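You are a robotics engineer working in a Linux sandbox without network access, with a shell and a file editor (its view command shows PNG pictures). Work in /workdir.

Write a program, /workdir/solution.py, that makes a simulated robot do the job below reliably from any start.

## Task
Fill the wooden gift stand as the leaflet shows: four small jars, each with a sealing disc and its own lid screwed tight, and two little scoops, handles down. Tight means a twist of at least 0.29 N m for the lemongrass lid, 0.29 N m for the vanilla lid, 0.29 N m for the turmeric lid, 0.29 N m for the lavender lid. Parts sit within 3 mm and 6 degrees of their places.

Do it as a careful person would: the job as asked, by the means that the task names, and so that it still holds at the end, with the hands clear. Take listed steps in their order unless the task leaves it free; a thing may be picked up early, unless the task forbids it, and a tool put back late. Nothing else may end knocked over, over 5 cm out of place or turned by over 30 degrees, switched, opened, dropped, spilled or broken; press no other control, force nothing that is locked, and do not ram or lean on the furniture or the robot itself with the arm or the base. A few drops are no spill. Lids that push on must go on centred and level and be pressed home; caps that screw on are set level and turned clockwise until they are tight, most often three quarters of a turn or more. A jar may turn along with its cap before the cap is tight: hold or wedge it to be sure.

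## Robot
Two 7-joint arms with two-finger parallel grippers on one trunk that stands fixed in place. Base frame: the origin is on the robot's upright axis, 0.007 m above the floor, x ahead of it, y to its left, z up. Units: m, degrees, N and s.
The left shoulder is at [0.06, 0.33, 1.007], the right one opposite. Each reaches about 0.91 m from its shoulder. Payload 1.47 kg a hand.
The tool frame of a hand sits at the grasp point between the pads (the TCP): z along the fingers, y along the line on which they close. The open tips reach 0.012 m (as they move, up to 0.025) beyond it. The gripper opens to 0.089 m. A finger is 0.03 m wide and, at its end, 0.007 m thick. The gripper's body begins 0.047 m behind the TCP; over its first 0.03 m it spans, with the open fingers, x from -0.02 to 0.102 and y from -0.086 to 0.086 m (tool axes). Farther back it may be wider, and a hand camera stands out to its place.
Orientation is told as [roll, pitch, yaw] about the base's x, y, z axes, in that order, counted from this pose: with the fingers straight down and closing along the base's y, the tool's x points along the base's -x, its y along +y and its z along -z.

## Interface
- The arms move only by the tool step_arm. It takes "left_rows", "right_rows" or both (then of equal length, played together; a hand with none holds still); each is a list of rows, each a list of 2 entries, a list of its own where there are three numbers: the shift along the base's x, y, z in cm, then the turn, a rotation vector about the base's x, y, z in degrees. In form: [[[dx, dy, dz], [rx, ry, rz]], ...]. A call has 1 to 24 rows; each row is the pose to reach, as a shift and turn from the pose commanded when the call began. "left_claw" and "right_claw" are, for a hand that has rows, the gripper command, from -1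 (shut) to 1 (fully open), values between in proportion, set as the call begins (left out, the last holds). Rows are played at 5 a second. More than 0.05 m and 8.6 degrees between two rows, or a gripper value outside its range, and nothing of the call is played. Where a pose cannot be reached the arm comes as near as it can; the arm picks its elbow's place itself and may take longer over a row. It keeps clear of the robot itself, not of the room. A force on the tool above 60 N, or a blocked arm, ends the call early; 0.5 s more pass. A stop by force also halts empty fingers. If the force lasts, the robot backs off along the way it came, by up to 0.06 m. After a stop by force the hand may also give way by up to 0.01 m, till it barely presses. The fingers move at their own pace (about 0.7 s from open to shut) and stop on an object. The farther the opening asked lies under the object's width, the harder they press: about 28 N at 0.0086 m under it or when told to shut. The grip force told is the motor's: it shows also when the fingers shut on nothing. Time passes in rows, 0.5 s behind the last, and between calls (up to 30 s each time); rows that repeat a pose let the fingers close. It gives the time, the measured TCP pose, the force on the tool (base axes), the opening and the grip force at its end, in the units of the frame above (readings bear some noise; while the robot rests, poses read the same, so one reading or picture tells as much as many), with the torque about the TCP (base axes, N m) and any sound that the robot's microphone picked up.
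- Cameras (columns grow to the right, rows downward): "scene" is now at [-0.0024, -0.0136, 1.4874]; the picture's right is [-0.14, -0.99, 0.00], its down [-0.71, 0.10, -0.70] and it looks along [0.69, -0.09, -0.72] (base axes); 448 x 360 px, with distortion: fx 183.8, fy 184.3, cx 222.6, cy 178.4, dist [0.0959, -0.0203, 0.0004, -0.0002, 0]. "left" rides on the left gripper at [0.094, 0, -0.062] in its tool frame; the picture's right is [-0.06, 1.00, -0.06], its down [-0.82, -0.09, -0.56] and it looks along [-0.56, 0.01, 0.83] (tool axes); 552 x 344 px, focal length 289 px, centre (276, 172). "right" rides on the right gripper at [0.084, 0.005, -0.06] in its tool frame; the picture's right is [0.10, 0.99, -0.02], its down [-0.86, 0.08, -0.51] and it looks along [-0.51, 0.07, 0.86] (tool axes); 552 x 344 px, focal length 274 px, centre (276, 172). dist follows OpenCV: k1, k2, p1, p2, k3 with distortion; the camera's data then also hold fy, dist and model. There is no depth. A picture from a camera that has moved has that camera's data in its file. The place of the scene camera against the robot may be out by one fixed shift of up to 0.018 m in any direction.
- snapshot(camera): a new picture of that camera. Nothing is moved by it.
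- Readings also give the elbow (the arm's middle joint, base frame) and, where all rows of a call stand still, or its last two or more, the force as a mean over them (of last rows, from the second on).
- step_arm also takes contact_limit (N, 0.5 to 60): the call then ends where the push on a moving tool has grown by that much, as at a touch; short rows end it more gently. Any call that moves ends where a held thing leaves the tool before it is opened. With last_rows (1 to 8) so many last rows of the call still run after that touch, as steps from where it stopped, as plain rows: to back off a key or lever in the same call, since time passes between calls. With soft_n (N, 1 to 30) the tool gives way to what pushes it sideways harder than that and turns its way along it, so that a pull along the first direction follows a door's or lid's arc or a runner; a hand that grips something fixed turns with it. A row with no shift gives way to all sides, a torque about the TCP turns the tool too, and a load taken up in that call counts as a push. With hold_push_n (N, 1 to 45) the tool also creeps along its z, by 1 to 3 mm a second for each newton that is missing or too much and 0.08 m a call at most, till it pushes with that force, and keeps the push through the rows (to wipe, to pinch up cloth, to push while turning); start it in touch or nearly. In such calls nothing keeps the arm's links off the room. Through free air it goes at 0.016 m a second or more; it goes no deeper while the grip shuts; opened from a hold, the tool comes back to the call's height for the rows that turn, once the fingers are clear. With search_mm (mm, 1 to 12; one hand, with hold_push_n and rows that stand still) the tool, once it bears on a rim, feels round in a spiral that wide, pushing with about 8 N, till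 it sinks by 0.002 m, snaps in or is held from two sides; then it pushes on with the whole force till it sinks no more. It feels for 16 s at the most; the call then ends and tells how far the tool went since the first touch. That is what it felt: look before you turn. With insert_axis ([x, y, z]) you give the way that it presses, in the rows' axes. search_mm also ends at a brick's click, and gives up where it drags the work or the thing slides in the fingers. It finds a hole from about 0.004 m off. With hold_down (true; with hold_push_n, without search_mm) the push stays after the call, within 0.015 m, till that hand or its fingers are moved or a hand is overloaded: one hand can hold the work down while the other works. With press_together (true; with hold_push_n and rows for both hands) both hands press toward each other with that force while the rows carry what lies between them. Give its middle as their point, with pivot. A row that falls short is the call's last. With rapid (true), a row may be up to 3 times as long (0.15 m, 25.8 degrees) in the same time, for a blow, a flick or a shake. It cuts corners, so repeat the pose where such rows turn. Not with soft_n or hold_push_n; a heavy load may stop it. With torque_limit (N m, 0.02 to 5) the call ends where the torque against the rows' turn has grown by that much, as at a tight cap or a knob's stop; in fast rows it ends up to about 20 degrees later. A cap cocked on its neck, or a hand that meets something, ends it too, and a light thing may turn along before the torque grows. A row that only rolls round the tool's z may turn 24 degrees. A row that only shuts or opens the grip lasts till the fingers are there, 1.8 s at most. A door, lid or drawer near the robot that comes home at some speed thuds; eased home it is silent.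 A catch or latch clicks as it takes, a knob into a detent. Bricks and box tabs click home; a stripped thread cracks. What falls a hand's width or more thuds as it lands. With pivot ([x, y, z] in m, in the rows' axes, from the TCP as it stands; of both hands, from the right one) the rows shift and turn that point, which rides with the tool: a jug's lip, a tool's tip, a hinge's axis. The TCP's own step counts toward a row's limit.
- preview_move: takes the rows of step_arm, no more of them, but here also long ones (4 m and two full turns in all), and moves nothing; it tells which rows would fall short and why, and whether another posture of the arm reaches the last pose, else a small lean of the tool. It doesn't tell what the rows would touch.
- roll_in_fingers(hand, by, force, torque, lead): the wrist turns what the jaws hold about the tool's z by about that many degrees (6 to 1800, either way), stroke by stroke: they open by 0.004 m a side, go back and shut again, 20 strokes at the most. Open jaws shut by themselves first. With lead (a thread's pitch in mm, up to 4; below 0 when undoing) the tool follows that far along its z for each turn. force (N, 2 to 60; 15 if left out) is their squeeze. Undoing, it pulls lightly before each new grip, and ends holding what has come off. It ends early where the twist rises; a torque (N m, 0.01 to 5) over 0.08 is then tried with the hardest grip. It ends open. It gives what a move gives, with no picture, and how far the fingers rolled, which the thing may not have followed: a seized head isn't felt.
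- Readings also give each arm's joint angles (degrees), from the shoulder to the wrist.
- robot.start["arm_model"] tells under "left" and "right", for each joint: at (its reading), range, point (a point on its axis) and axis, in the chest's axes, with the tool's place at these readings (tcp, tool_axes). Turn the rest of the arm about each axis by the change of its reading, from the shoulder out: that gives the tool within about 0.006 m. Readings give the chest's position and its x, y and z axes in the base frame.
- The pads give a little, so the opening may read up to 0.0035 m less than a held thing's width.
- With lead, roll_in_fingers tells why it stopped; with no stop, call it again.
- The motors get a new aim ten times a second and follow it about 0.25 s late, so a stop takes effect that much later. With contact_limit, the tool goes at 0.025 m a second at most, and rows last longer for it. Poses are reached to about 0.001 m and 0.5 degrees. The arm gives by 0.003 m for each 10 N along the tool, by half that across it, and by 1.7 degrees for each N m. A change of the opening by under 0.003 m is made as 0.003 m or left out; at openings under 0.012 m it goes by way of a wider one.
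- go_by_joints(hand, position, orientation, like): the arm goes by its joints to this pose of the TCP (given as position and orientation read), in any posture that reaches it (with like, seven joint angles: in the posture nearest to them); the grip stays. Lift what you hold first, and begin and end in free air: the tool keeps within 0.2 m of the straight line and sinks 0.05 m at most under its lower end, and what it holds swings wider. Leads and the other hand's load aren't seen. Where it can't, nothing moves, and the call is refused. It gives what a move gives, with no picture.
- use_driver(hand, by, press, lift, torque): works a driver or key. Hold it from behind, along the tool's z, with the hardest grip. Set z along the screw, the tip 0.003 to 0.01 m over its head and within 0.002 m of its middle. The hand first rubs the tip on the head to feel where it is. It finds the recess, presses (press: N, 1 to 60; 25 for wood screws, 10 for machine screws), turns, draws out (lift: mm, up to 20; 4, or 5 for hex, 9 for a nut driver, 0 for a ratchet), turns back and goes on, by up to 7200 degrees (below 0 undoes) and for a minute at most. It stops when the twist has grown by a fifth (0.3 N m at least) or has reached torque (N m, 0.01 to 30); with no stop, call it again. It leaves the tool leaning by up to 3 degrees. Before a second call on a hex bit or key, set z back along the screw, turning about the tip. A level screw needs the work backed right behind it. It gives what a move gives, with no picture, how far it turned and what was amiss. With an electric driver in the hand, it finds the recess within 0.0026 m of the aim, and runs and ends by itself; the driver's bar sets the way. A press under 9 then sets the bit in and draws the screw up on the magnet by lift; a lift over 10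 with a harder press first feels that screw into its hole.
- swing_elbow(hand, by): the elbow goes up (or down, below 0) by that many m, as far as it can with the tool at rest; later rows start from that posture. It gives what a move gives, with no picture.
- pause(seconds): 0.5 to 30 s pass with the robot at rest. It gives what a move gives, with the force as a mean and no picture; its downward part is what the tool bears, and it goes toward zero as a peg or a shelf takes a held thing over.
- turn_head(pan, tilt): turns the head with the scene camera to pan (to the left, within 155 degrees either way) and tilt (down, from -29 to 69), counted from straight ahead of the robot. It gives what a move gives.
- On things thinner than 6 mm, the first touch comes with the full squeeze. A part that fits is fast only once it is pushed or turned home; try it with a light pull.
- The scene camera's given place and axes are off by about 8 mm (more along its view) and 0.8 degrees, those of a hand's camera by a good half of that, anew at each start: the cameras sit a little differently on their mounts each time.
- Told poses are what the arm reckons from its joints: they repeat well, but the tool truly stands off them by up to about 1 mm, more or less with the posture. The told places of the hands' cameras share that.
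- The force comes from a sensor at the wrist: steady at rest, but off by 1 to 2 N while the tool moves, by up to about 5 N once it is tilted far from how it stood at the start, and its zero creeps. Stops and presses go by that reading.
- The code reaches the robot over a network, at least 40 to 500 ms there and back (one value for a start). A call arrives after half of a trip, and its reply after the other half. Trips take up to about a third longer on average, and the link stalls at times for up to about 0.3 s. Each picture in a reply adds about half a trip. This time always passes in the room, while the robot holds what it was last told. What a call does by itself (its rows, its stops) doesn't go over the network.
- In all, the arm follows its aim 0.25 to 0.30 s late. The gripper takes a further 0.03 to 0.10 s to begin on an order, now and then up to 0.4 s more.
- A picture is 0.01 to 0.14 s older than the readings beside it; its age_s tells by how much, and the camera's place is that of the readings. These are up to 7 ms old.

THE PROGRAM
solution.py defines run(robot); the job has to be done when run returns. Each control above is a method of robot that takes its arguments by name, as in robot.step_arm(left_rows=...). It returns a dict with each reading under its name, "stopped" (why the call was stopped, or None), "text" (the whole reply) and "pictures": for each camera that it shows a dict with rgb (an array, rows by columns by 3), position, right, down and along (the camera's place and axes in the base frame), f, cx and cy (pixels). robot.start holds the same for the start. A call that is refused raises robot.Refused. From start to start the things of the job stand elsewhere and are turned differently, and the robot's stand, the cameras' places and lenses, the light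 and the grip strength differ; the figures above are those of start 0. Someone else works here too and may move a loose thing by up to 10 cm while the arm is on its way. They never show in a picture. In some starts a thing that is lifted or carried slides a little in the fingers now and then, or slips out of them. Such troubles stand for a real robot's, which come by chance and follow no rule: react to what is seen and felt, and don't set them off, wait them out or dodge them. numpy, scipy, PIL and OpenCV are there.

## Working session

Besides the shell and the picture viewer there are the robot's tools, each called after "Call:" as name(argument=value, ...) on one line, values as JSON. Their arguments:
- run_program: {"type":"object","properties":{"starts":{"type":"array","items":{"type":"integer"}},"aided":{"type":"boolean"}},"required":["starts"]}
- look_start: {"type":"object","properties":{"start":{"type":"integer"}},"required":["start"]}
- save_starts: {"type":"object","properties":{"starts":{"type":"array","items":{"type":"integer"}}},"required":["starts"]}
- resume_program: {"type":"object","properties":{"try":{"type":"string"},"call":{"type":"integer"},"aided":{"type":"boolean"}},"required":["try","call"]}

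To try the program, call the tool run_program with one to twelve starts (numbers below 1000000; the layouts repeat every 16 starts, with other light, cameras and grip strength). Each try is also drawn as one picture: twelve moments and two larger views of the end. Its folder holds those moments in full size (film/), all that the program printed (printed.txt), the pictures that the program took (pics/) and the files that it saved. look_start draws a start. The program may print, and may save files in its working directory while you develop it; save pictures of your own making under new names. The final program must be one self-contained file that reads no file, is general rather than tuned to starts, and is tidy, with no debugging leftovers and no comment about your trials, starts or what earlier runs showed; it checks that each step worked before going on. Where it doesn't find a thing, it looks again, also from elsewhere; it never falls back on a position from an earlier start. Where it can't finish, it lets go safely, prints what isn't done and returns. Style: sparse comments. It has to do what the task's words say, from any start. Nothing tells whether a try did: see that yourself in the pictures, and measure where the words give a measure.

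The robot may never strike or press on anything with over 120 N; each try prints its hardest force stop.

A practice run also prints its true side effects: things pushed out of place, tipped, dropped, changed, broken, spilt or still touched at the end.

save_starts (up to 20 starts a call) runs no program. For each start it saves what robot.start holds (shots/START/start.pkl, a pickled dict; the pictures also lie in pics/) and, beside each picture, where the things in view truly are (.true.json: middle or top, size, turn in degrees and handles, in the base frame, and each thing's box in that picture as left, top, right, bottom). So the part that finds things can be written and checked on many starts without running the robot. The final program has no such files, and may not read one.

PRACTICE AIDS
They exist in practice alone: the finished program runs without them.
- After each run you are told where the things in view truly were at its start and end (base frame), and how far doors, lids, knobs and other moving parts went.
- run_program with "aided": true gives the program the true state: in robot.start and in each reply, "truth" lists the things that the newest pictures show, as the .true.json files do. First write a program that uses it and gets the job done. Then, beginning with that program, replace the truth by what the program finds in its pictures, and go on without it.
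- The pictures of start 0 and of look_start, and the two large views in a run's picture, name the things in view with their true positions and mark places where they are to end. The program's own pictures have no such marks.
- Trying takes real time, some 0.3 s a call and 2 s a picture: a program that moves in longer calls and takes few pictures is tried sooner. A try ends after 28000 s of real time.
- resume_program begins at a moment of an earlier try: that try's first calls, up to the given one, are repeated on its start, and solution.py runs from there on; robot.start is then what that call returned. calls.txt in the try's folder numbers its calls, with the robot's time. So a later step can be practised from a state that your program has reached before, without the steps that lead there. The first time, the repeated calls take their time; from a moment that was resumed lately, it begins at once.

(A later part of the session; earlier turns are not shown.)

```bash
cd /workdir && ls && wc -l src/*.py && cat build.sh && cat src/a_core.py
```

```text
__pycache__
build.sh
dev
pics
runs
shots
solution.py
src
src_v1
src_v2
start0
tmp
  376 src/a_core.py
  167 src/b_vision.py
  333 src/c_things.py
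  237 src/d_room.py
  506 src/e_job.py
 1619 total
#!/bin/bash
# build.sh final | build.sh dev [extra.py]
cd /workdir
if [ "$1" = final ]; then cat src/*.py | grep -v '#DBG' > solution.py; else cat src/*.py dev/hooks.py $2 > solution.py; fi
(cat src/*.py; printf '\nEXTRA={}\ndef note(*a): pass\ndef true_err(*a): return ""\ntrue_yaws=checkpoint=true_err\n') > dev/lib.py
python3 -m py_compile solution.py
"""Fills the gift stand in the leaflet's order: jars, sealing discs, lids, scoops."""
from contextlib import contextmanager
from copy import copy
from dataclasses import dataclass, field, replace
from functools import cached_property, lru_cache
from itertools import permutations, product

import cv2
import numpy as np
from scipy.ndimage import gaussian_filter1d, maximum_filter
from scipy.optimize import least_squares, linear_sum_assignment
from scipy.spatial.distance import cdist
from scipy.spatial.transform import Rotation

UP = np.array([0.0, 0.0, 1.0])
SIDES = ("left", "right")
FLAVOURS = ("lemongrass", "vanilla", "turmeric", "lavender")


@dataclass(frozen=True, eq=False)
class Kind:
    """A sort of round part. Lengths are in metres, heights counted from its foot."""
    name: str
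    radius: float
    height: float
    circles: tuple  # height and radius of the edges that show from above
    coloured: tuple  # height, inner and outer radius of the ring that gives its tint
    clear_enough: float  # the share of its edges that a picture has to show
    seat: float  # where its foot ends, above the stand's top
    grasp: tuple  # height of the pads' lowest corner, and of their middle above that
    opening: float
    squeeze: float = 0.0
    landing: float = 0.0  # how far above its seat it is let go or begins to turn
    entry: float = 0.012  # how much higher it stops when it misses the way in

    def __str__(self):
        return self.name


JAR = Kind("jar", 0.027, 0.046, ((0.0444, 0.0257), (0.034, 0.0234)), (0.036, 0.006, 0.017), 0.54,
           seat=-0.012, grasp=(0.018, 0.012), opening=0.067)
DISC = Kind("disc", 0.025, 0.0092, ((0.009, 0.0252),), (0.009, 0.019, 0.023), 0.78,
            seat=0.0258, grasp=(0.0025, 0.0034), opening=0.060, squeeze=0.049, landing=0.0045, entry=0.007)
LID = Kind("lid", 0.0285, 0.013, ((0.0135, 0.0177), (0.0126, 0.0284)), (0.013, 0.020, 0.026), 0.65,
           seat=0.025, grasp=(0.002, 0.007), opening=0.067, landing=0.0043, entry=0.0045)
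CLOSED_JAR = Kind("closed jar", 0.0285, 0.050, ((0.0505, 0.0177), (0.0496, 0.0284)), (0.050, 0.020, 0.026), 0.65,
                  seat=-0.012, grasp=(0.038, 0.007), opening=0.067)
SCOOP = Kind("scoop", 0.0095, 0.070, ((0.057, 0.00773),), (0.054, 0.002, 0.007), 0.69,
             seat=-0.014, grasp=(0.03, 0.014), opening=0.033)

FILLING_HEIGHT, PATTERN_STEP = 0.035, 0.0003
SCOOP_SLANT = 1.39
STAND_HALF, STAND_HEIGHT = np.array([0.12, 0.09]), 0.018
POCKETS, POCKET_RADIUS = list(product((-0.0425, 0.0425), repeat=2)), 0.0276
DOT_RADIUS, DOT_DEPTH = 0.020, 0.0115
HOLES, HOLE_RADIUS = [(-0.105, 0.0), (0.105, 0.0)], 0.008
LEAFLET_WIDTH, LEAFLET_DEPTH, LEAFLET_HEIGHT = 0.42, 0.186, 0.265
BOARD_HEIGHT = 0.008
WORKTOP_GUESS = 0.9

# Tints under neutral light, with the stand's wood as the measure of brightness.
WOOD = np.array([0.18, 0.38, 0.0])
PAINTS = dict(zip(FLAVOURS, np.array([[-0.42, 0.52, -0.5], [0.12, 0.83, 0.1], [0.6, 1.2, -0.2], [0.28, -0.4, -0.5]])))
SCRUBS = dict(zip(FLAVOURS, np.array([[0.13, 0.59, -0.7], [0.24, 0.43, -0.3], [0.49, 0.88, -0.4], [0.24, -0.03, -0.6]])))
TINT_WEIGHTS = np.array([1.0, 0.5, 0.2])

TRIES = 3
THREAD_TURN, TWIST_STROKE = 410, 20
TIGHT_TWIST = 0.45  # N m: the 0.29 that is asked, and room for the sensors' noise
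PECKS = [np.zeros(3)] + [radius * np.array([np.cos(a), np.sin(a), 0]) for radius, count in ((0.0011, 6), (0.0022, 10))
                         for a in np.linspace(0, 2 * np.pi, count, endpoint=False)]
SUPPLIES = {"left": (JAR, SCOOP), "right": (DISC, LID)}
SURVEY_SPOTS = ((0, 0.27), (-0.09, 0.2), (0.09, 0.2), (0.09, 0.36), (-0.09, 0.36), (0, 0.08), (0, 0.46))
SETUP_VIEWS = ((0.3, 0, 30, 0), (0.25, 0, 50, 0), (0.24, 25, 30, 25), (0.26, 0, 10, 95),
               (0.23, 0, 5, 0), (0.24, -25, 30, -25), (0.26, 0, 10, -95))

SPARE_HEIGHT = 0.012  # kept free under whatever is carried
FULL_OPENING, CLASP_OPENING, CLASP_APPROACH = 0.089, 0.07, 0.055
ARM_GIVE = 0.0007  # m for each newton of downward push
UPPER_ARM, FOREARM, WRIST_OFFSET, HAND_LENGTH = 0.2977, 0.351, 0.076, 0.2468


class Trouble(Exception):
    """A step did not work."""


def unit(v):
    return v / max(np.linalg.norm(v), 1e-9)


def flat(v):
    return np.array([v[0], v[1], 0.0])


def gap(a, b):
    return float(np.hypot(a[0] - b[0], a[1] - b[1]))


def heading(yaw):
    return np.array([np.cos(np.radians(yaw)), np.sin(np.radians(yaw)), 0.0])


def bearing(v):
    return float(np.degrees(np.arctan2(v[1], v[0])))


def angle(a, b):
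    return float(np.degrees(np.arccos(np.clip(unit(a) @ unit(b), -1, 1))))


def turn(rotvec):
    return Rotation.from_rotvec(rotvec, degrees=True).as_matrix()


def rotvec(R):
    return Rotation.from_matrix(R).as_rotvec(degrees=True)


def align(a, b):
    return turn(unit(np.cross(a, b)) * angle(a, b))


def attitude(yaw, tilt, spin=0.0):
    """Tool axes with the fingers leaning by tilt toward yaw, the camera on that side."""
    return Rotation.from_euler("ZYZ", [yaw, -tilt, spin], degrees=True).as_matrix() * [1, -1, -1]


def between(a, b, share):
    return a[0] + (b[0] - a[0]) * share, turn(rotvec(b[1] @ a[1].T) * share) @ a[1]


def raised(pose, by):
    return pose[0] + by * UP, pose[1]


def path(start, goals, step):
    poses = []
    for goal in goals:
        count = max(np.linalg.norm(goal[0] - start[0]) / step, np.linalg.norm(rotvec(goal[1] @ start[1].T)) / 7, 1)
        poses += [between(start, goal, share) for share in np.linspace(0, 1, int(np.ceil(count)) + 1)[1:]]
        poses.append(goal)
        start = goal
    return poses


def arc(pose, centre, by, step, sink=0.0):
    """The poses of a hand that turns about the upright through centre."""
    shares = np.linspace(0, 1, int(np.ceil(abs(by) / step)) + 1)[1:]
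    turns = [turn(by * share * UP) for share in shares]
    return [(centre + T @ (pose[0] - centre) - sink * share * UP, T @ pose[1]) for share, T in zip(shares, turns)]


def tip_reach(opening):
    """How far the fingertips stand beyond the TCP; they swing on 55 mm links."""
    return np.sqrt(0.055 ** 2 - (opening / 2 - 0.009) ** 2) - 0.030


def finger_boxes(opening):
    y, z = opening / 2, tip_reach(opening)
    boxes = [((-0.015, 0.015), (y, y + 0.007), (z - 0.038, z)),
             ((-0.009, 0.009), (y + 0.004, y + 0.0125), (z - 0.042, z - 0.008)),
             ((-0.014, 0.014), (y + 0.002, y + 0.018), (z - 0.058, z - 0.042))]
    return boxes + [(bx, (-by[1], -by[0]), bz) for bx, by, bz in boxes]


@lru_cache(maxsize=None)
def hand_points(opening_mm):
    """Points on the hand in its tool frame, each with the room it needs."""
    opening = opening_mm / 1000

    def box(spans, step, room):
        axes = [np.linspace(a, b, int(np.ceil((b - a) / step)) + 1) for a, b in spans]
        return [(*q, room) for q in product(*axes) if any(c in span for c, span in zip(q, spans))]

    points = [q for spans in finger_boxes(opening) for q in box(spans, 0.008, 0.0)]
    y, z = opening / 2, tip_reach(opening)
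    for sign, share in product((-1, 1), np.linspace(0, 1, 7)):
        points.append((0, sign * (y + 0.011 + 0.031 * share), z - 0.047 - 0.028 * share, 0.010))
    points += box(((-0.022, 0.022), (-0.052, 0.052), (-0.09, -0.047)), 0.015, 0.004)
    points += box(((-0.035, 0.035), (-0.048, 0.048), (-0.15, -0.09)), 0.025, 0.006)
    points += box(((-0.055, -0.03), (-0.015, 0.015), (-0.12, -0.08)), 0.015, 0.004)
    points += box(((0.075, 0.112), (-0.018, 0.018), (-0.095, -0.058)), 0.013, 0.004)
    points += [(*q, 0.008) for q in np.linspace((0.03, 0, -0.125), (0.085, 0, -0.085), 7)]
    points += [(0, 0, -back, 0.058) for back in np.arange(0.16, 0.29, 0.03)]
    return np.array(points)


def grasp_pose(point, yaw, tilt, width, touch):
    """The pose that holds an upright cylinder with the pads' lowest corner level with point.

    The pads are centred on its axis at the height touch above that corner."""
    R, slope = attitude(yaw, tilt), np.tan(np.radians(max(tilt, 1)))
    back = touch * slope
    ahead = min(touch / slope, 0.03 * np.hypot(1, slope) - back)
    return point - (ahead - back) / 2 * heading(yaw) - R @ [-0.015, 0, tip_reach(width)], R


class Arm:
    def __init__(self, robot, readings, side):
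        self.robot, self.readings, self.side = robot, readings, side
        model = robot.start["arm_model"][side]
        self.shoulder = np.array(readings["chest position"]) + model["point"][0]
        self.roll_sense = np.sign(np.dot(model["axis"][6], model["tool_axes"][2]))
        self.aim, self.aim_trust = self.pose, 1
        picture, (p, R) = robot.start["pictures"][side], self.pose
        self.eye, self.gaze = (picture["position"] - p) @ R, picture["along"] @ R
        self.camera_fix = np.zeros(6)
        self.cast = np.zeros(3)
        self.load = None
        self.outward = 1 if side == "left" else -1
        self.rest = (self.shoulder + [0.30, self.outward * 0.08, 0.21], attitude(0, 5))

    def read(self, name):
        return np.array(self.readings[f"{self.side}_{name}"], float)

    @property
    def pose(self):
        R = Rotation.from_euler("xyz", self.read("orientation"), degrees=True).as_matrix()
        return self.read("position"), R * [-1, 1, -1]

    @property
    def opening(self):
        return float(self.read("grip_width"))

    @property
    def resting(self):
        return np.linalg.norm(self.pose[0] - self.rest[0]) < 0.01

    def twist(self, centre):
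        """The torque on the tool about the upright through centre."""
        return (self.read("wrist_torque") + np.cross(self.pose[0] - centre, self.read("contact_force")))[2]

    def unwound(self):
        """The tool's axes with the last joint in the middle of its range."""
        return self.pose[1] @ turn(-self.read("joint angles")[6] * self.roll_sense * UP)

    def bearing_of(self, point):
        return bearing(point - self.shoulder)

    def posture(self, pose):
        """With the elbow up: wrist, elbow and a cost that grows toward the arm's limits."""
        p, R = pose
        z = R[:, 2]
        flange = p - HAND_LENGTH * z
        fore = unit(flat(flange - self.shoulder)) - 0.5 * UP
        offset = np.zeros(3)
        for _ in range(6):
            offset = unit(offset + unit(fore - z * (fore @ z)))
            wrist = flange - WRIST_OFFSET * offset
            span = np.linalg.norm(wrist - self.shoulder)
            line = (wrist - self.shoulder) / span
            along = min((span ** 2 + UPPER_ARM ** 2 - FOREARM ** 2) / (2 * span), UPPER_ARM)
            rise = np.sqrt(max(UPPER_ARM ** 2 - along ** 2, 0))
            elbow = self.shoulder + along * line + rise * unit(UP - line * line[2])
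            fore = unit(wrist - elbow)
            fore = unit(fore - 0.226 * unit(UP - fore * fore[2]))
        bend = angle(fore, z)
        twist = angle(z - fore * (fore @ z), fore * fore[2] - UP)
        roll = angle(offset, R[:, 0])
        if not 0.2 < span < 0.640 or bend < 12 or twist > 145 or roll > 160:
            return wrist, elbow, np.inf
        cost = (max(span - 0.615, 0) / 0.012) ** 2 + (max(32 - bend, 0) / 12) ** 2
        return wrist, elbow, cost + (max(twist - 100, 0) / 30) ** 2 + (max(roll - 130, 0) / 20) ** 2

    def strain(self, pose):
        return self.posture(pose)[2]

    def call(self, control, **arguments):
        try:
            reply = getattr(self.robot, control)(**arguments)
        except self.robot.Refused as refusal:
            raise Trouble(f"{control} was refused: {refusal}") from None
        self.readings.update(reply)
        return reply

    def unwind(self):
        """Goes to rest by the joints, with the elbow up and the joints far from their ends."""
        p, R = self.rest
        orientation = Rotation.from_matrix(R * [-1, 1, -1]).as_euler("xyz", degrees=True)
        self.call("go_by_joints", hand=self.side, position=p.tolist(), orientation=orientation.tolist(),
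                  like=[0, 0, 0, 90, 0, 90, 0])
        self.rebase()

    def rebase(self):
        self.aim, self.aim_trust = self.pose, 1

    def step(self, poses, opening, options):
        p0, R0 = self.aim
        options[f"{self.side}_rows"] = [[(100 * (p - p0)).tolist(), rotvec(R @ R0.T).tolist()] for p, R in poses]
        if opening is not None:
            options[f"{self.side}_claw"] = float(np.clip(2 * opening / FULL_OPENING - 1, -1, 1))
        stopped = self.call("step_arm", **options)["stopped"]
        self.aim = poses[-1]
        # The commanded pose is not told: after a stop it is averaged from the readings.
        if stopped:
            self.rebase()
        elif np.linalg.norm(self.read("contact_force")) < 3:
            self.aim_trust = min(self.aim_trust + 1, 6)
            self.aim = between(self.aim, self.pose, 1 / self.aim_trust)
        return stopped

    def play(self, poses, opening=None, **options):
        """Runs the tool through poses. Returns why it stopped early, or None."""
        alarms = 0
        while poses:
            batch, poses = poses[:24], poses[24:]
            stopped = self.step(batch, opening, options)
            if not stopped:
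                continue
            alarms += 1
            if "left the tool" not in stopped or alarms > 3:
                return stopped
            self.feel_load()
            reached = np.argmin([np.linalg.norm(p - self.aim[0]) + 0.1 * np.linalg.norm(R - self.aim[1])
                                 for p, R in batch])
            ahead = batch[reached:] + poses
            poses = path(self.aim, ahead[:1], 0.01) + ahead[1:]
        return None

    def grips(self, kind):
        return abs(self.opening - 2 * kind.radius + 0.0025) < 0.0065 and self.read("gripper_force") > 0.35

    def feel_load(self):
        if self.load and not self.grips(self.load.kind):
            self.call("pause", seconds=1)
            if not self.grips(self.load.kind):
                lost, self.load = self.load, None
                raise Trouble(f"the {lost.kind} slipped out of the fingers")

    def move(self, *goals, step=0.04, **options):
        return self.play(path(self.aim, goals, step), **options)

    def grip(self, opening):
        return self.play([self.aim] * 2, opening)

    def settle(self):
        self.play([self.aim] * 4)

    def close_on(self, part):
        """Tells whether the fingers got hold of a part; a light squeeze does not take every time."""
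        for _ in range(5):
            self.grip(part.kind.squeeze)
            if part.kind.squeeze:
                self.settle()
            fits = abs(self.opening - 2 * part.kind.radius) < 0.004
            if fits and self.grips(part.kind):
                self.hold(part)
                return True
            self.grip(part.kind.opening)
            if not fits:
                break
        return False

    def swirl(self, radius):
        p, R = self.aim
        self.play([(p + radius * heading(yaw), R) for yaw in range(0, 600, 30)] + [self.aim] * 3)

    def look(self):
        return View(self, self.call("snapshot", camera=self.side)["pictures"][self.side])

    def hold(self, part):
        """Notes a part as the load; the pads centre it between them."""
        p, R = self.pose
        axis = unit(part.axis @ R * [1, 0, 1])
        top = (part.top - p) @ R * [1, 0, 1]
        self.load = replace(part, foot=top - part.kind.height * axis, axis=axis, yaw=part.yaw - bearing(R[:, 1]))

    def held(self, pose=None):
        p, R = pose or self.pose
        return replace(self.load, foot=p + R @ self.load.foot, axis=R @ self.load.axis,
                       yaw=self.load.yaw + bearing(R[:, 1]))

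    def bringing(self, foot, R):
        """The pose next to R that stands the load upright on foot."""
        R = align(R @ self.load.axis, UP) @ R
        return foot - R @ self.load.foot, R
```

```bash
cd /workdir && cat src/e_job.py
```

```text
class Job:
    def __init__(self, robot):
        readings = dict(robot.start)
        self.arms = {side: Arm(robot, readings, side) for side in SIDES}
        self.room = Room(self.arms)
        self.palettes = {JAR: dict(SCRUBS), LID: dict(PAINTS)}
        self.ready, self.done, self.tight = set(), set(), set()
        self.unsure = True

    @property
    def stand(self):
        return self.room.stand

    # Getting to know the worktop

    def clear_hands(self):
        for arm in self.arms.values():
            if self.stand:
                self.room.park(arm)
                continue
            p, R = arm.pose
            p = np.r_[p[:2], max(p[2], arm.rest[0][2])]
            if arm.move((p, R), (p, arm.unwound()), arm.rest, opening=FULL_OPENING):
                raise Trouble("a hand was stopped on its way to rest")

    def find_stand(self):
        arm = self.arms["right"]
        known = self.stand or Stand(UP * (WORKTOP_GUESS + STAND_HEIGHT), -90.0)
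        for x, y in ((0.6, -0.02), (0.6, -0.22), (0.6, 0.15), (0.5, -0.1), (0.7, -0.1), (0.55, -0.4)):
            guess = replace(known, centre=np.array([x, y, known.centre[2]]))
            view = self.room.look_at(arm, guess.centre, 0.42, 10, 30)
            found = view and spot_stand(view, guess, 0.36, known.yaw + np.arange(-90, 90, 2))
            if found:
                self.room.stand = found
                return
        raise Trouble("the stand is nowhere to be seen")

    def set_up_camera(self, arm):
        facing = arm.bearing_of(self.stand.centre)
        views = [self.room.look_at(arm, self.stand.centre, distance, facing + veer, tilt, spin)
                 for distance, veer, tilt, spin in SETUP_VIEWS]
        views = [view for view in views if view]
        arm.camera_fix, self.room.stand = calibrate(views, self.stand)
        EXTRA[arm.side] = arm.camera_fix; EXTRA["stand"] = (self.stand.centre, self.stand.yaw)  #DBG
        arm.cast = arm.cast + shade(Part(DISC, self.stand.centre), views, 0, 0, 0.015) - WOOD
        EXTRA[arm.side + "cast"] = arm.cast; note("stand", true_err("stand", self.stand.centre))  #DBG
        dots = [shade(self.stand.seat(JAR, site), views, 0, 0, 0.015) for site in POCKETS]
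        self.stand.sites = {name: POCKETS[i] for i, name in name_tints(dots, PAINTS).items()}

    def find_leaflet(self):
        arm, views = self.arms["left"], []
        near = self.stand.at(0, 0, -STAND_HEIGHT) + [-0.08, 0.42, 0]
        for back, aside, tilt in ((0.19, -0.02, 45), (0.07, -0.02, 35), (0.12, -0.12, 35), (0.12, 0.1, 35)):
            place = np.r_[near[:2] + [-back, aside], arm.rest[0][2]]
            lean = min(range(0, 50, 5), key=lambda t: arm.strain((place, attitude(0, t))) + abs(t - tilt) / 10)
            self.room.travel(arm, (place, attitude(0, lean)))
            views.append(arm.look())
            self.room.leaflet = spot_leaflet(views[-2:], near) if len(views) > 1 else None
            if self.room.leaflet:
                note("leaflet", self.room.leaflet)  #DBG
                return
        raise Trouble("the leaflet's easel is nowhere to be seen")

    def look_round(self):
        """Finds the stand and all loose parts, setting up the cameras the first time."""
        self.clear_hands()
        if len(self.ready) == len(SIDES):
            self.find_stand_again(self.arms["right"])
        else:
            self.find_stand()
        for side in ("right", "left"):
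            if side not in self.ready:
                self.set_up_camera(self.arms[side])
                self.ready.add(side)
        if not self.room.leaflet:
            self.clear_hands()
            self.find_leaflet()
        for side in ("right", "left"):
            self.survey(side)

    def wanted(self, kind):
        """The flavours, or for scoops the holes, that still lack a part of this kind."""
        sites = dict(enumerate(HOLES)) if kind is SCOOP else self.stand.sites
        return [name for name, site in sites.items() if (kind, site) not in self.stand.filled]

    def survey(self, side):
        """Finds the loose parts beside the stand, looking farther afield while any is missing."""
        arm, kinds = self.arms[side], SUPPLIES[side]
        found = {kind: [] for kind in kinds}
        for ahead, aside in SURVEY_SPOTS:
            centre = self.stand.at(0, 0, -STAND_HEIGHT) + [ahead, arm.outward * aside, 0]
            views = [self.room.look_at(arm, centre + [x, arm.outward * y, 0.03], 0.3, 0, tilt)
                     for x, y, tilt in ((-0.02, 0.04, 38), (0.03, 0, 28), (-0.03, -0.05, 30))]
            views = [view for view in views if view]
            for kind in kinds if len(views) > 1 else ():
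                found[kind] += [part for part in spot(kind, views, centre, 0.26)
                                if self.stand.distance(part.at(0.002)) > 0.002
                                and all(gap(part.foot, known.foot) > 1.6 * kind.radius for known in found[kind])]
            if all(len(found[kind]) >= len(self.wanted(kind)) for kind in kinds):
                break
        self.room.loose = [part for part in self.room.loose if part.kind not in kinds]
        for kind, parts in found.items():
            wanted = self.wanted(kind)
            if len(parts) != len(wanted): note("COUNT", kind, len(parts), len(wanted))  #DBG
            parts = sorted(parts, key=lambda part: -part.support)[:len(wanted)]
            if kind in self.palettes:
                palette = self.palettes[kind]
                for i, name in name_tints([p.tint for p in parts], {n: palette[n] for n in wanted}).items():
                    parts[i].flavour = name
                if len(parts) == len(FLAVOURS):
                    palette.update({part.flavour: part.tint for part in parts})
            for p in parts: note("survey", kind, p.flavour, p.support, true_err(kind, p.foot))  #DBG
            self.room.loose += parts

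    def find_stand_again(self, arm):
        known = self.stand
        for ahead, aside in ((0, 0), (0, 0.08), (0, -0.08), (0.06, 0), (-0.06, 0)):
            view = self.room.look_at(arm, known.centre + [ahead - 0.04, aside, 0], 0.33, 0, 30)
            found = view and spot_stand(view, known, 0.27, known.yaw + np.arange(-60, 61, 1.5), 0.45)
            if found:
                stand, support = refine_stand([view], found, 0.004)
                note("refound", support, true_err("stand", stand.centre))  #DBG
                if support > 0.55:
                    self.room.stand = stand
                    return
        raise Trouble("the stand is no longer to be seen")

    def track_stand(self, view):
        """Brings the stand's place up to date; tells whether it was where it was thought to be."""
        view = copy(view)
        for part in self.stand.parts():
            view.hide(part.outline())
        stand, support = refine_stand([view], self.stand, 0.004)
        note("track", support, np.round(1000 * (stand.centre - self.stand.centre), 1), round(stand.yaw - self.stand.yaw, 1), true_err("stand", stand.centre))  #DBG
        if support > 0.55:
            self.room.stand = stand
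        else:
            self.find_stand_again(view.arm)
        return support > 0.55

    # Taking and putting

    def measure(self, part, views):
        """A part, fitted closely and set on the surface that bears it."""
        levels = self.stand.table + np.array([0, BOARD_HEIGHT, STAND_HEIGHT])
        if part.kind is CLOSED_JAR:
            levels = np.array([self.stand.centre[2] + JAR.seat])
        if part.kind not in (JAR, SCOOP):
            free = refine(part, views, lean=8)
            level = levels[abs(levels - free.foot[2]).argmin()]
            if angle(free.axis, UP) > 4 or abs(level - free.foot[2]) > 0.0025:
                return free
            part, levels = free.upright(), [level]
        tries = [search(replace(part, foot=np.r_[part.foot[:2], level], axis=UP), views, 0.004) for level in levels]
        tries = [refine(guess, views, 0.0015, height=0) for guess in tries]
        if part.kind is JAR:
            tries = [replace(jar, pattern=filling(views[1], jar)) for jar in tries]
            return max(tries, key=lambda jar: jar.support + find_pattern(views[0], jar, 0.0012).support)
        return max(tries, key=lambda part: part.support)

    def check_load(self, arm):
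        """Brings the load's place in the fingers up to date; returns the view past it."""
        arm.feel_load()
        view, load = arm.look(), arm.held()
        seen = load if load.kind is SCOOP else follow(load, view)
        if not seen:
            raise Trouble(f"the {load.kind} is not in the fingers as it should be")
        arm.hold(seen)
        note("load", load.kind, true_err(load.kind, arm.held().foot))  #DBG
        view.hide(seen.outline())
        return view

    def take(self, part, grasp):
        """Closes the fingers on a part, and returns it as it stood."""
        arm, kind = grasp.arm, part.kind
        self.clear_hands()
        self.room.travel(arm, grasp.viewing(part), kind.opening)
        views = [arm.look()]
        near = refine(search(part, views, 0.005), views, 0.002, height=0, lean=4 * (kind not in (JAR, SCOOP)))
        if near.support < 0.45:
            note("near", near.support, true_err(kind, near.foot))  #DBG
            raise Trouble(f"the {kind} is no longer where it was")
        self.room.travel(arm, grasp.over(near.upright()))
        views.append(arm.look())
        exact = self.measure(near, views)
        note("take", kind, near.support, exact.support, round(angle(exact.axis, UP), 1), true_err(kind, exact.foot))  #DBG
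        if exact.support < 0.5:
            raise Trouble(f"the {kind} does not lie still")
        arm.move(grasp.over(exact))
        if arm.move(grasp.on(exact), step=0.005, contact_limit=4) or not arm.close_on(exact):
            self.let_go(grasp, exact)
            raise Trouble(f"the fingers did not get hold of the {kind}")
        return exact

    def lift(self, arm, height):
        arm.move(raised(arm.aim, height), step=0.005)
        return self.check_load(arm)

    def aim_at(self, grasp, kind, site):
        """Looks at a site past the load, and returns where the load's foot belongs."""
        arm, base = grasp.arm, {DISC: JAR, LID: DISC}.get(kind)
        for _ in range(3):
            under = self.stand.seat(base, site) if base else Part(DISC, self.stand.at(*site))
            poses = [raised(grasp.viewing(under), lift) for lift in np.arange(0, 0.1, 0.005)]
            self.room.travel(arm, max(poses, key=lambda pose: min(
                self.room.clearance(arm, pose, arm.opening, laden=True), 0.012)))
            view = self.check_load(arm)
            if self.track_stand(view):
                break
        else:
            raise Trouble("the stand does not stay in place")
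        foot = self.stand.seat(kind, site).foot
        if base:
            under = refine(self.stand.seat(base, site), [view], 0.0015, height=0)
            note("under", under.support, np.round(1000 * (under.foot - foot)[:2], 1), true_err(JAR, under.foot))  #DBG
            if under.support < 0.45:
                raise Trouble(f"the {base} is not in its place")
            foot[:2] = under.foot[:2]
        return foot

    def gauge(self, arm, point, R):
        """Finds how low the load hangs by touching a point with it."""
        self.room.travel(arm, arm.bringing(point + 0.025 * UP, R))
        if not arm.move(arm.bringing(point - 0.015 * UP, R), step=0.002, contact_limit=2):
            raise Trouble(f"the {arm.load.kind} did not meet the stand")
        load = arm.held()
        note("gauge", round(1000 * (load.foot[2] - point[2]), 1), true_err(load.kind, load.foot))  #DBG
        arm.hold(replace(load, foot=load.at(point[2] - load.foot[2])))
        arm.move(raised(arm.aim, 0.006))

    def lower(self, arm, foot, R):
        """Sets the load down on foot, feeling round for the way in while it stands on a rim."""
        kind = arm.load.kind
        for shift in PECKS:
            home = arm.bringing(foot + shift, R)
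            arm.move(raised(home, arm.aim[0][2] - home[0][2]))
            arm.move(raised(home, -0.006), step=0.002, contact_limit=3)
            short = arm.held().foot[2] - foot[2]
            note("lower", np.round(1000 * shift[:2], 1), round(1000 * short, 1), true_err(kind, arm.held().foot))  #DBG
            if short < kind.entry / 2:
                return
            self.lift(arm, 0.004)
        raise Trouble(f"the {kind} did not go home")

    def ease_in(self, arm, foot, R):
        """Works a disc into its neck: it gives in the fingers, so only their touch on the rim is felt."""
        home = arm.bringing(foot, R)
        arm.move(raised(home, 0.008), step=0.005)
        arm.feel_load()
        arm.load = None
        arm.move(raised(home, -0.004), step=0.002, contact_limit=3)
        note("eased", true_err(DISC, foot))  #DBG
        arm.move(raised(arm.pose, 0.0005))
        arm.swirl(0.0015)
        note("swirled", true_err(DISC, foot))  #DBG

    def rub_in(self, grasp, disc):
        """Works a disc that is caught on the rim into its neck with the shut fingertips."""
        arm, touching = grasp.arm, grasp_pose(disc.top, grasp.yaw, grasp.tilt, 0, 0)
        self.room.travel(arm, raised(touching, 0.025), 0)
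        arm.move(raised(touching, -0.01), step=0.002, contact_limit=2)
        arm.move(raised(arm.aim, -0.002))
        arm.swirl(0.003)
        note("rubbed", true_err(DISC, disc.foot))  #DBG
        arm.move(raised(touching, 0.025), step=0.008)

    def let_go(self, grasp, part):
        arm = grasp.arm
        arm.load = None
        arm.grip(part.kind.opening)
        arm.move(raised(arm.aim, max(grasp.over(part)[0][2] - arm.aim[0][2], 0.005)), step=0.008)

    def put_back(self, grasp, part):
        arm, R = grasp.arm, attitude(grasp.yaw, grasp.tilt)
        self.room.travel(arm, arm.bringing(part.foot + 0.03 * UP, R))
        arm.move(arm.bringing(part.foot - 0.015 * UP, R), step=0.002, contact_limit=3)
        self.let_go(grasp, arm.held())

    def put(self, grasp, site):
        """Puts the load home; returns the grasp that the hand ends in."""
        arm, kind = grasp.arm, grasp.arm.load.kind
        foot, R = self.aim_at(grasp, kind, site) + kind.landing * UP, attitude(grasp.yaw, grasp.tilt)
        if kind is SCOOP:
            self.gauge(arm, self.stand.at(site[0], site[1] + 0.006), R)
        else:
            self.room.travel(arm, arm.bringing(foot + (kind.entry + SPARE_HEIGHT + 0.008) * UP, R))
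            self.check_load(arm)
        if kind is DISC:
            self.ease_in(arm, foot, R)
        else:
            self.lower(arm, foot, R)
        self.stand.filled.add((kind, site))
        if kind is LID:
            return self.screw_down(grasp, 15)
        self.let_go(grasp, Part(kind, foot))
        return grasp

    def carry(self, part, site):
        self.stand.filled.discard((part.kind, site))
        take, put = self.room.plan(part, self.stand.seat(part.kind, site))
        taken = self.take(part, take)
        self.room.loose = [other for other in self.room.loose if other is not part]
        try:
            with self.stand.emptied(site, part.kind is CLOSED_JAR):
                self.lift(take.arm, 0.025)
                return self.put(put, site)
        finally:
            if take.arm.load:
                self.put_back(take, taken)

    def inspect(self, grasp, kind, site):
        """The part at a site, from two views."""
        arm, seat, views = grasp.arm, self.stand.seat(kind, site), []
        self.room.park(self.room.other(arm))
        for pose in (grasp.over(seat), grasp.viewing(seat)):
            self.room.travel(arm, pose, kind.opening)
            views.append(arm.look())
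        if not self.track_stand(views[1]):
            raise Trouble("the stand has moved")
        part = examine(self.stand.seat(kind, site), views)
        if not part:
            self.stand.filled.discard((kind, site))
            raise Trouble(f"the {kind} is not in its place")
        note("inspect", kind, part.support, np.round(1000 * (part.top - self.stand.seat(kind, site).top), 1), round(angle(part.axis, UP), 1), true_err(kind, part.foot))  #DBG
        return part

    def see_home(self, kind, site, grasp=None):
        """Makes sure that the part at a site is home, and sets it right if it is not."""
        grasp = grasp or self.room.plan_look(self.stand.seat(kind, site))
        for _ in range(TRIES):
            part = self.inspect(grasp, kind, site)
            if self.stand.holds(part, site):
                self.done.add((kind, site))
                return
            if kind is DISC:
                self.rub_in(grasp, part)
            elif kind is LID:
                grasp = self.room.plan(part, part)[1]
                self.take(part, grasp)
                grasp = self.screw_down(grasp, 22)
            else:
                grasp = self.carry(part, site)
        raise Trouble(f"the {kind} does not go home")

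    def fit_part(self, kind, site, flavour):
        grasp = None
        if (kind, site) not in self.stand.filled:
            parts = [p for p in self.room.loose if p.kind is kind and p.flavour in (flavour, "")]
            if not parts:
                raise Trouble("it is nowhere to be seen")
            grasp = self.carry(min(parts, key=lambda part: gap(part.foot, self.stand.centre)), site)
        self.see_home(kind, site, grasp)

    # Screwing

    def screw_down(self, grasp, push):
        """Runs the held lid down its thread and lets go of it, pushing so that the pocket brakes the jar."""
        arm, lid = grasp.arm, grasp.arm.held().upright()
        burdens = self.room.grasps(arm, lid, grasp.tilt)
        limit = min(burdens.get(grasp, 0) + 6, 40)
        first = last = grasp.yaw
        while first - last < 90 and burdens.get(replace(grasp, yaw=last - 10), np.inf) <= limit:
            last -= 10
        while first - last < 90 and burdens.get(replace(grasp, yaw=first + 10), np.inf) <= limit:
            first += 10
        left, stroke, grasp = THREAD_TURN, grasp.yaw - last, replace(grasp, yaw=last)
        depth = 0.7 * push * ARM_GIVE
        try:
            while first > last:
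                sink = LID.landing * stroke / THREAD_TURN
                floor = self.stand.centre[2] + LID.seat
                lid, left = replace(lid, foot=lid.at(max(-sink, floor - lid.foot[2]))), left - stroke
                pressed = raised(arm.aim, -depth)
                poses = path(arm.aim, [pressed], 0.004) + arc(pressed, lid.foot, -stroke, 7, sink)
                arm.play(poses)
                note("stroke", left, arm.read("contact_force"), arm.twist(lid.foot), true_err(LID, lid.foot), true_yaws(lid.foot))  #DBG
                missing = push - arm.read("contact_force")[2]
                arm.move(raised(poses[-1], depth), step=0.006)
                if left <= 0:
                    return grasp
                stroke, depth = min(first - last, left), np.clip(depth + missing * ARM_GIVE, 0.004, 0.02)
                self.grip_again(grasp, lid, stroke)
            raise Trouble("there is no room to turn the lid")
        finally:
            self.let_go(grasp, lid)

    def grip_again(self, grasp, part, back):
        """Takes a lid anew, so many degrees farther back."""
        arm, pose = grasp.arm, grasp.on(part)
        arm.load = None
        arm.grip(part.kind.opening)
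        arm.play(path(arm.aim, [pose], 0.005) + arc(pose, part.foot, back, 7))
        if not arm.close_on(part):
            raise Trouble("the fingers lost the lid")

    def twist(self, grasp, holder, zero):
        """Turns the lid against the other hand until both wrists feel that it is tight."""
        arm, jar = grasp.arm, grasp.arm.held().upright()
        for _ in range(THREAD_TURN // TWIST_STROKE):
            turned, felt = 0, 0
            while turned < TWIST_STROKE + 4 * (felt > TIGHT_TWIST / 2):
                by = np.clip((TIGHT_TWIST - felt) / 0.04, 2, np.clip(TWIST_STROKE - turned, 2, 10))
                arm.play(arc(arm.aim, jar.foot, -by, 2), torque_limit=TIGHT_TWIST + 0.15)
                arm.settle()
                turned, felt = turned + by, (arm.twist(jar.foot) - holder.twist(jar.foot) - zero) / 2
                note("twist", turned, felt, arm.twist(jar.foot), arm.read("contact_force"), true_yaws(jar.foot))  #DBG
                if felt >= TIGHT_TWIST:
                    return replace(grasp, yaw=grasp.yaw - turned)
            self.grip_again(replace(grasp, yaw=grasp.yaw - turned), jar, turned)
        raise Trouble("the lid does not come tight")

    def twist_in_both_hands(self, grasp, clasp):
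        arm, holder = grasp.arm, clasp.arm
        self.room.travel(holder, clasp.on(arm.held(), CLASP_APPROACH), CLASP_OPENING)
        self.check_load(arm)
        jar = arm.held()
        note("elbows", *[np.round(100 * (a.read("elbow") - a.posture(a.aim)[1])) for a in (arm, holder)])  #DBG
        try:
            if holder.move(clasp.on(jar, 0.03), clasp.on(jar), step=0.005, contact_limit=4):
                raise Trouble("the second hand met something on its way to the jar")
            holder.settle()
            zero = arm.twist(jar.foot) - holder.twist(jar.foot)
            holder.grip(JAR.squeeze)
            note("clasp", holder.opening, arm.twist(jar.foot) - holder.twist(jar.foot) - zero, arm.read("contact_force"), np.round(1000 * (holder.pose[0] - clasp.on(jar)[0]), 1))  #DBG
            if not holder.grips(JAR):
                raise Trouble("the jar did not come up with its lid")
            if holder.opening > JAR.radius + LID.radius:
                raise Trouble("the second hand caught the lid")
            return self.twist(grasp, holder, zero)
        finally:
            holder.grip(CLASP_OPENING)
            holder.move(clasp.on(jar, 0.03), clasp.on(jar, CLASP_APPROACH), step=0.01)
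            self.room.park(holder)

    def tighten(self, site):
        """Lifts a jar by its lid just far enough for the other hand to hold it while the lid is turned."""
        seat = self.stand.seat(CLOSED_JAR, site)
        grasp, height, clasp = self.room.plan_twist(seat)
        arm, jar = grasp.arm, self.take(seat, grasp)
        try:
            with self.stand.emptied(site):
                self.lift(arm, height)
                grasp = self.twist_in_both_hands(grasp, clasp)
                self.tight.add(site)
                if not self.track_stand(self.check_load(arm)):
                    return self.put(grasp, site)
                arm.move(arm.bringing(jar.foot + 0.025 * UP, arm.aim[1]), step=0.01)
                self.lower(arm, jar.foot, arm.aim[1])
                self.let_go(grasp, jar)
                return grasp
        finally:
            if arm.load:
                self.put_back(grasp, jar)

    def finish_jar(self, site):
        grasp = None
        if site not in self.tight:
            if self.room.tried:
                self.see_home(CLOSED_JAR, site)
            grasp = self.tighten(site)
        self.see_home(CLOSED_JAR, site, grasp)

    # The job

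    def attempt(self, name, step, *arguments):
        self.room.tried = []
        for _ in range(TRIES):
            checkpoint(self, name)  #DBG
            try:
                if self.unsure:
                    self.look_round()
                self.unsure = False
                return step(*arguments)
            except Trouble as trouble:
                note("TROUBLE", name, trouble)  #DBG
                print(f"{name}: {trouble}")
                self.unsure = True

    def steps(self):
        """For each step: its name, what it achieves, what has to be done before it, and how it is done."""
        for base, kind in ((None, JAR), (JAR, DISC), (DISC, LID)):
            for flavour, site in self.stand.sites.items():
                yield f"{flavour} {kind}", (kind, site), base and (base, site), (self.fit_part, kind, site, flavour)
        for flavour, site in self.stand.sites.items():
            yield f"tightening the {flavour} lid", (CLOSED_JAR, site), (LID, site), (self.finish_jar, site)
        for name, site in zip(("first scoop", "second scoop"), sorted(HOLES, key=lambda site: self.stand.at(*site)[1])):
            yield name, (SCOOP, site), None, (self.fit_part, SCOOP, site, "")

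    def work(self):
        self.attempt("looking round", lambda: None)
        if self.unsure:
            print("Not done: nothing is in the stand.")
            return
        for name, goal, before, step in self.steps():
            if goal not in self.done and (not before or before in self.done):
                self.attempt(name, *step)
        self.unsure = False
        self.attempt("clearing the hands", self.clear_hands)
        undone = [name for name, goal, _, _ in self.steps() if goal not in self.done]
        print(f"Not done: {', '.join(undone)}." if undone else "The stand is filled.")


def run(robot):
    Job(robot).work()
```

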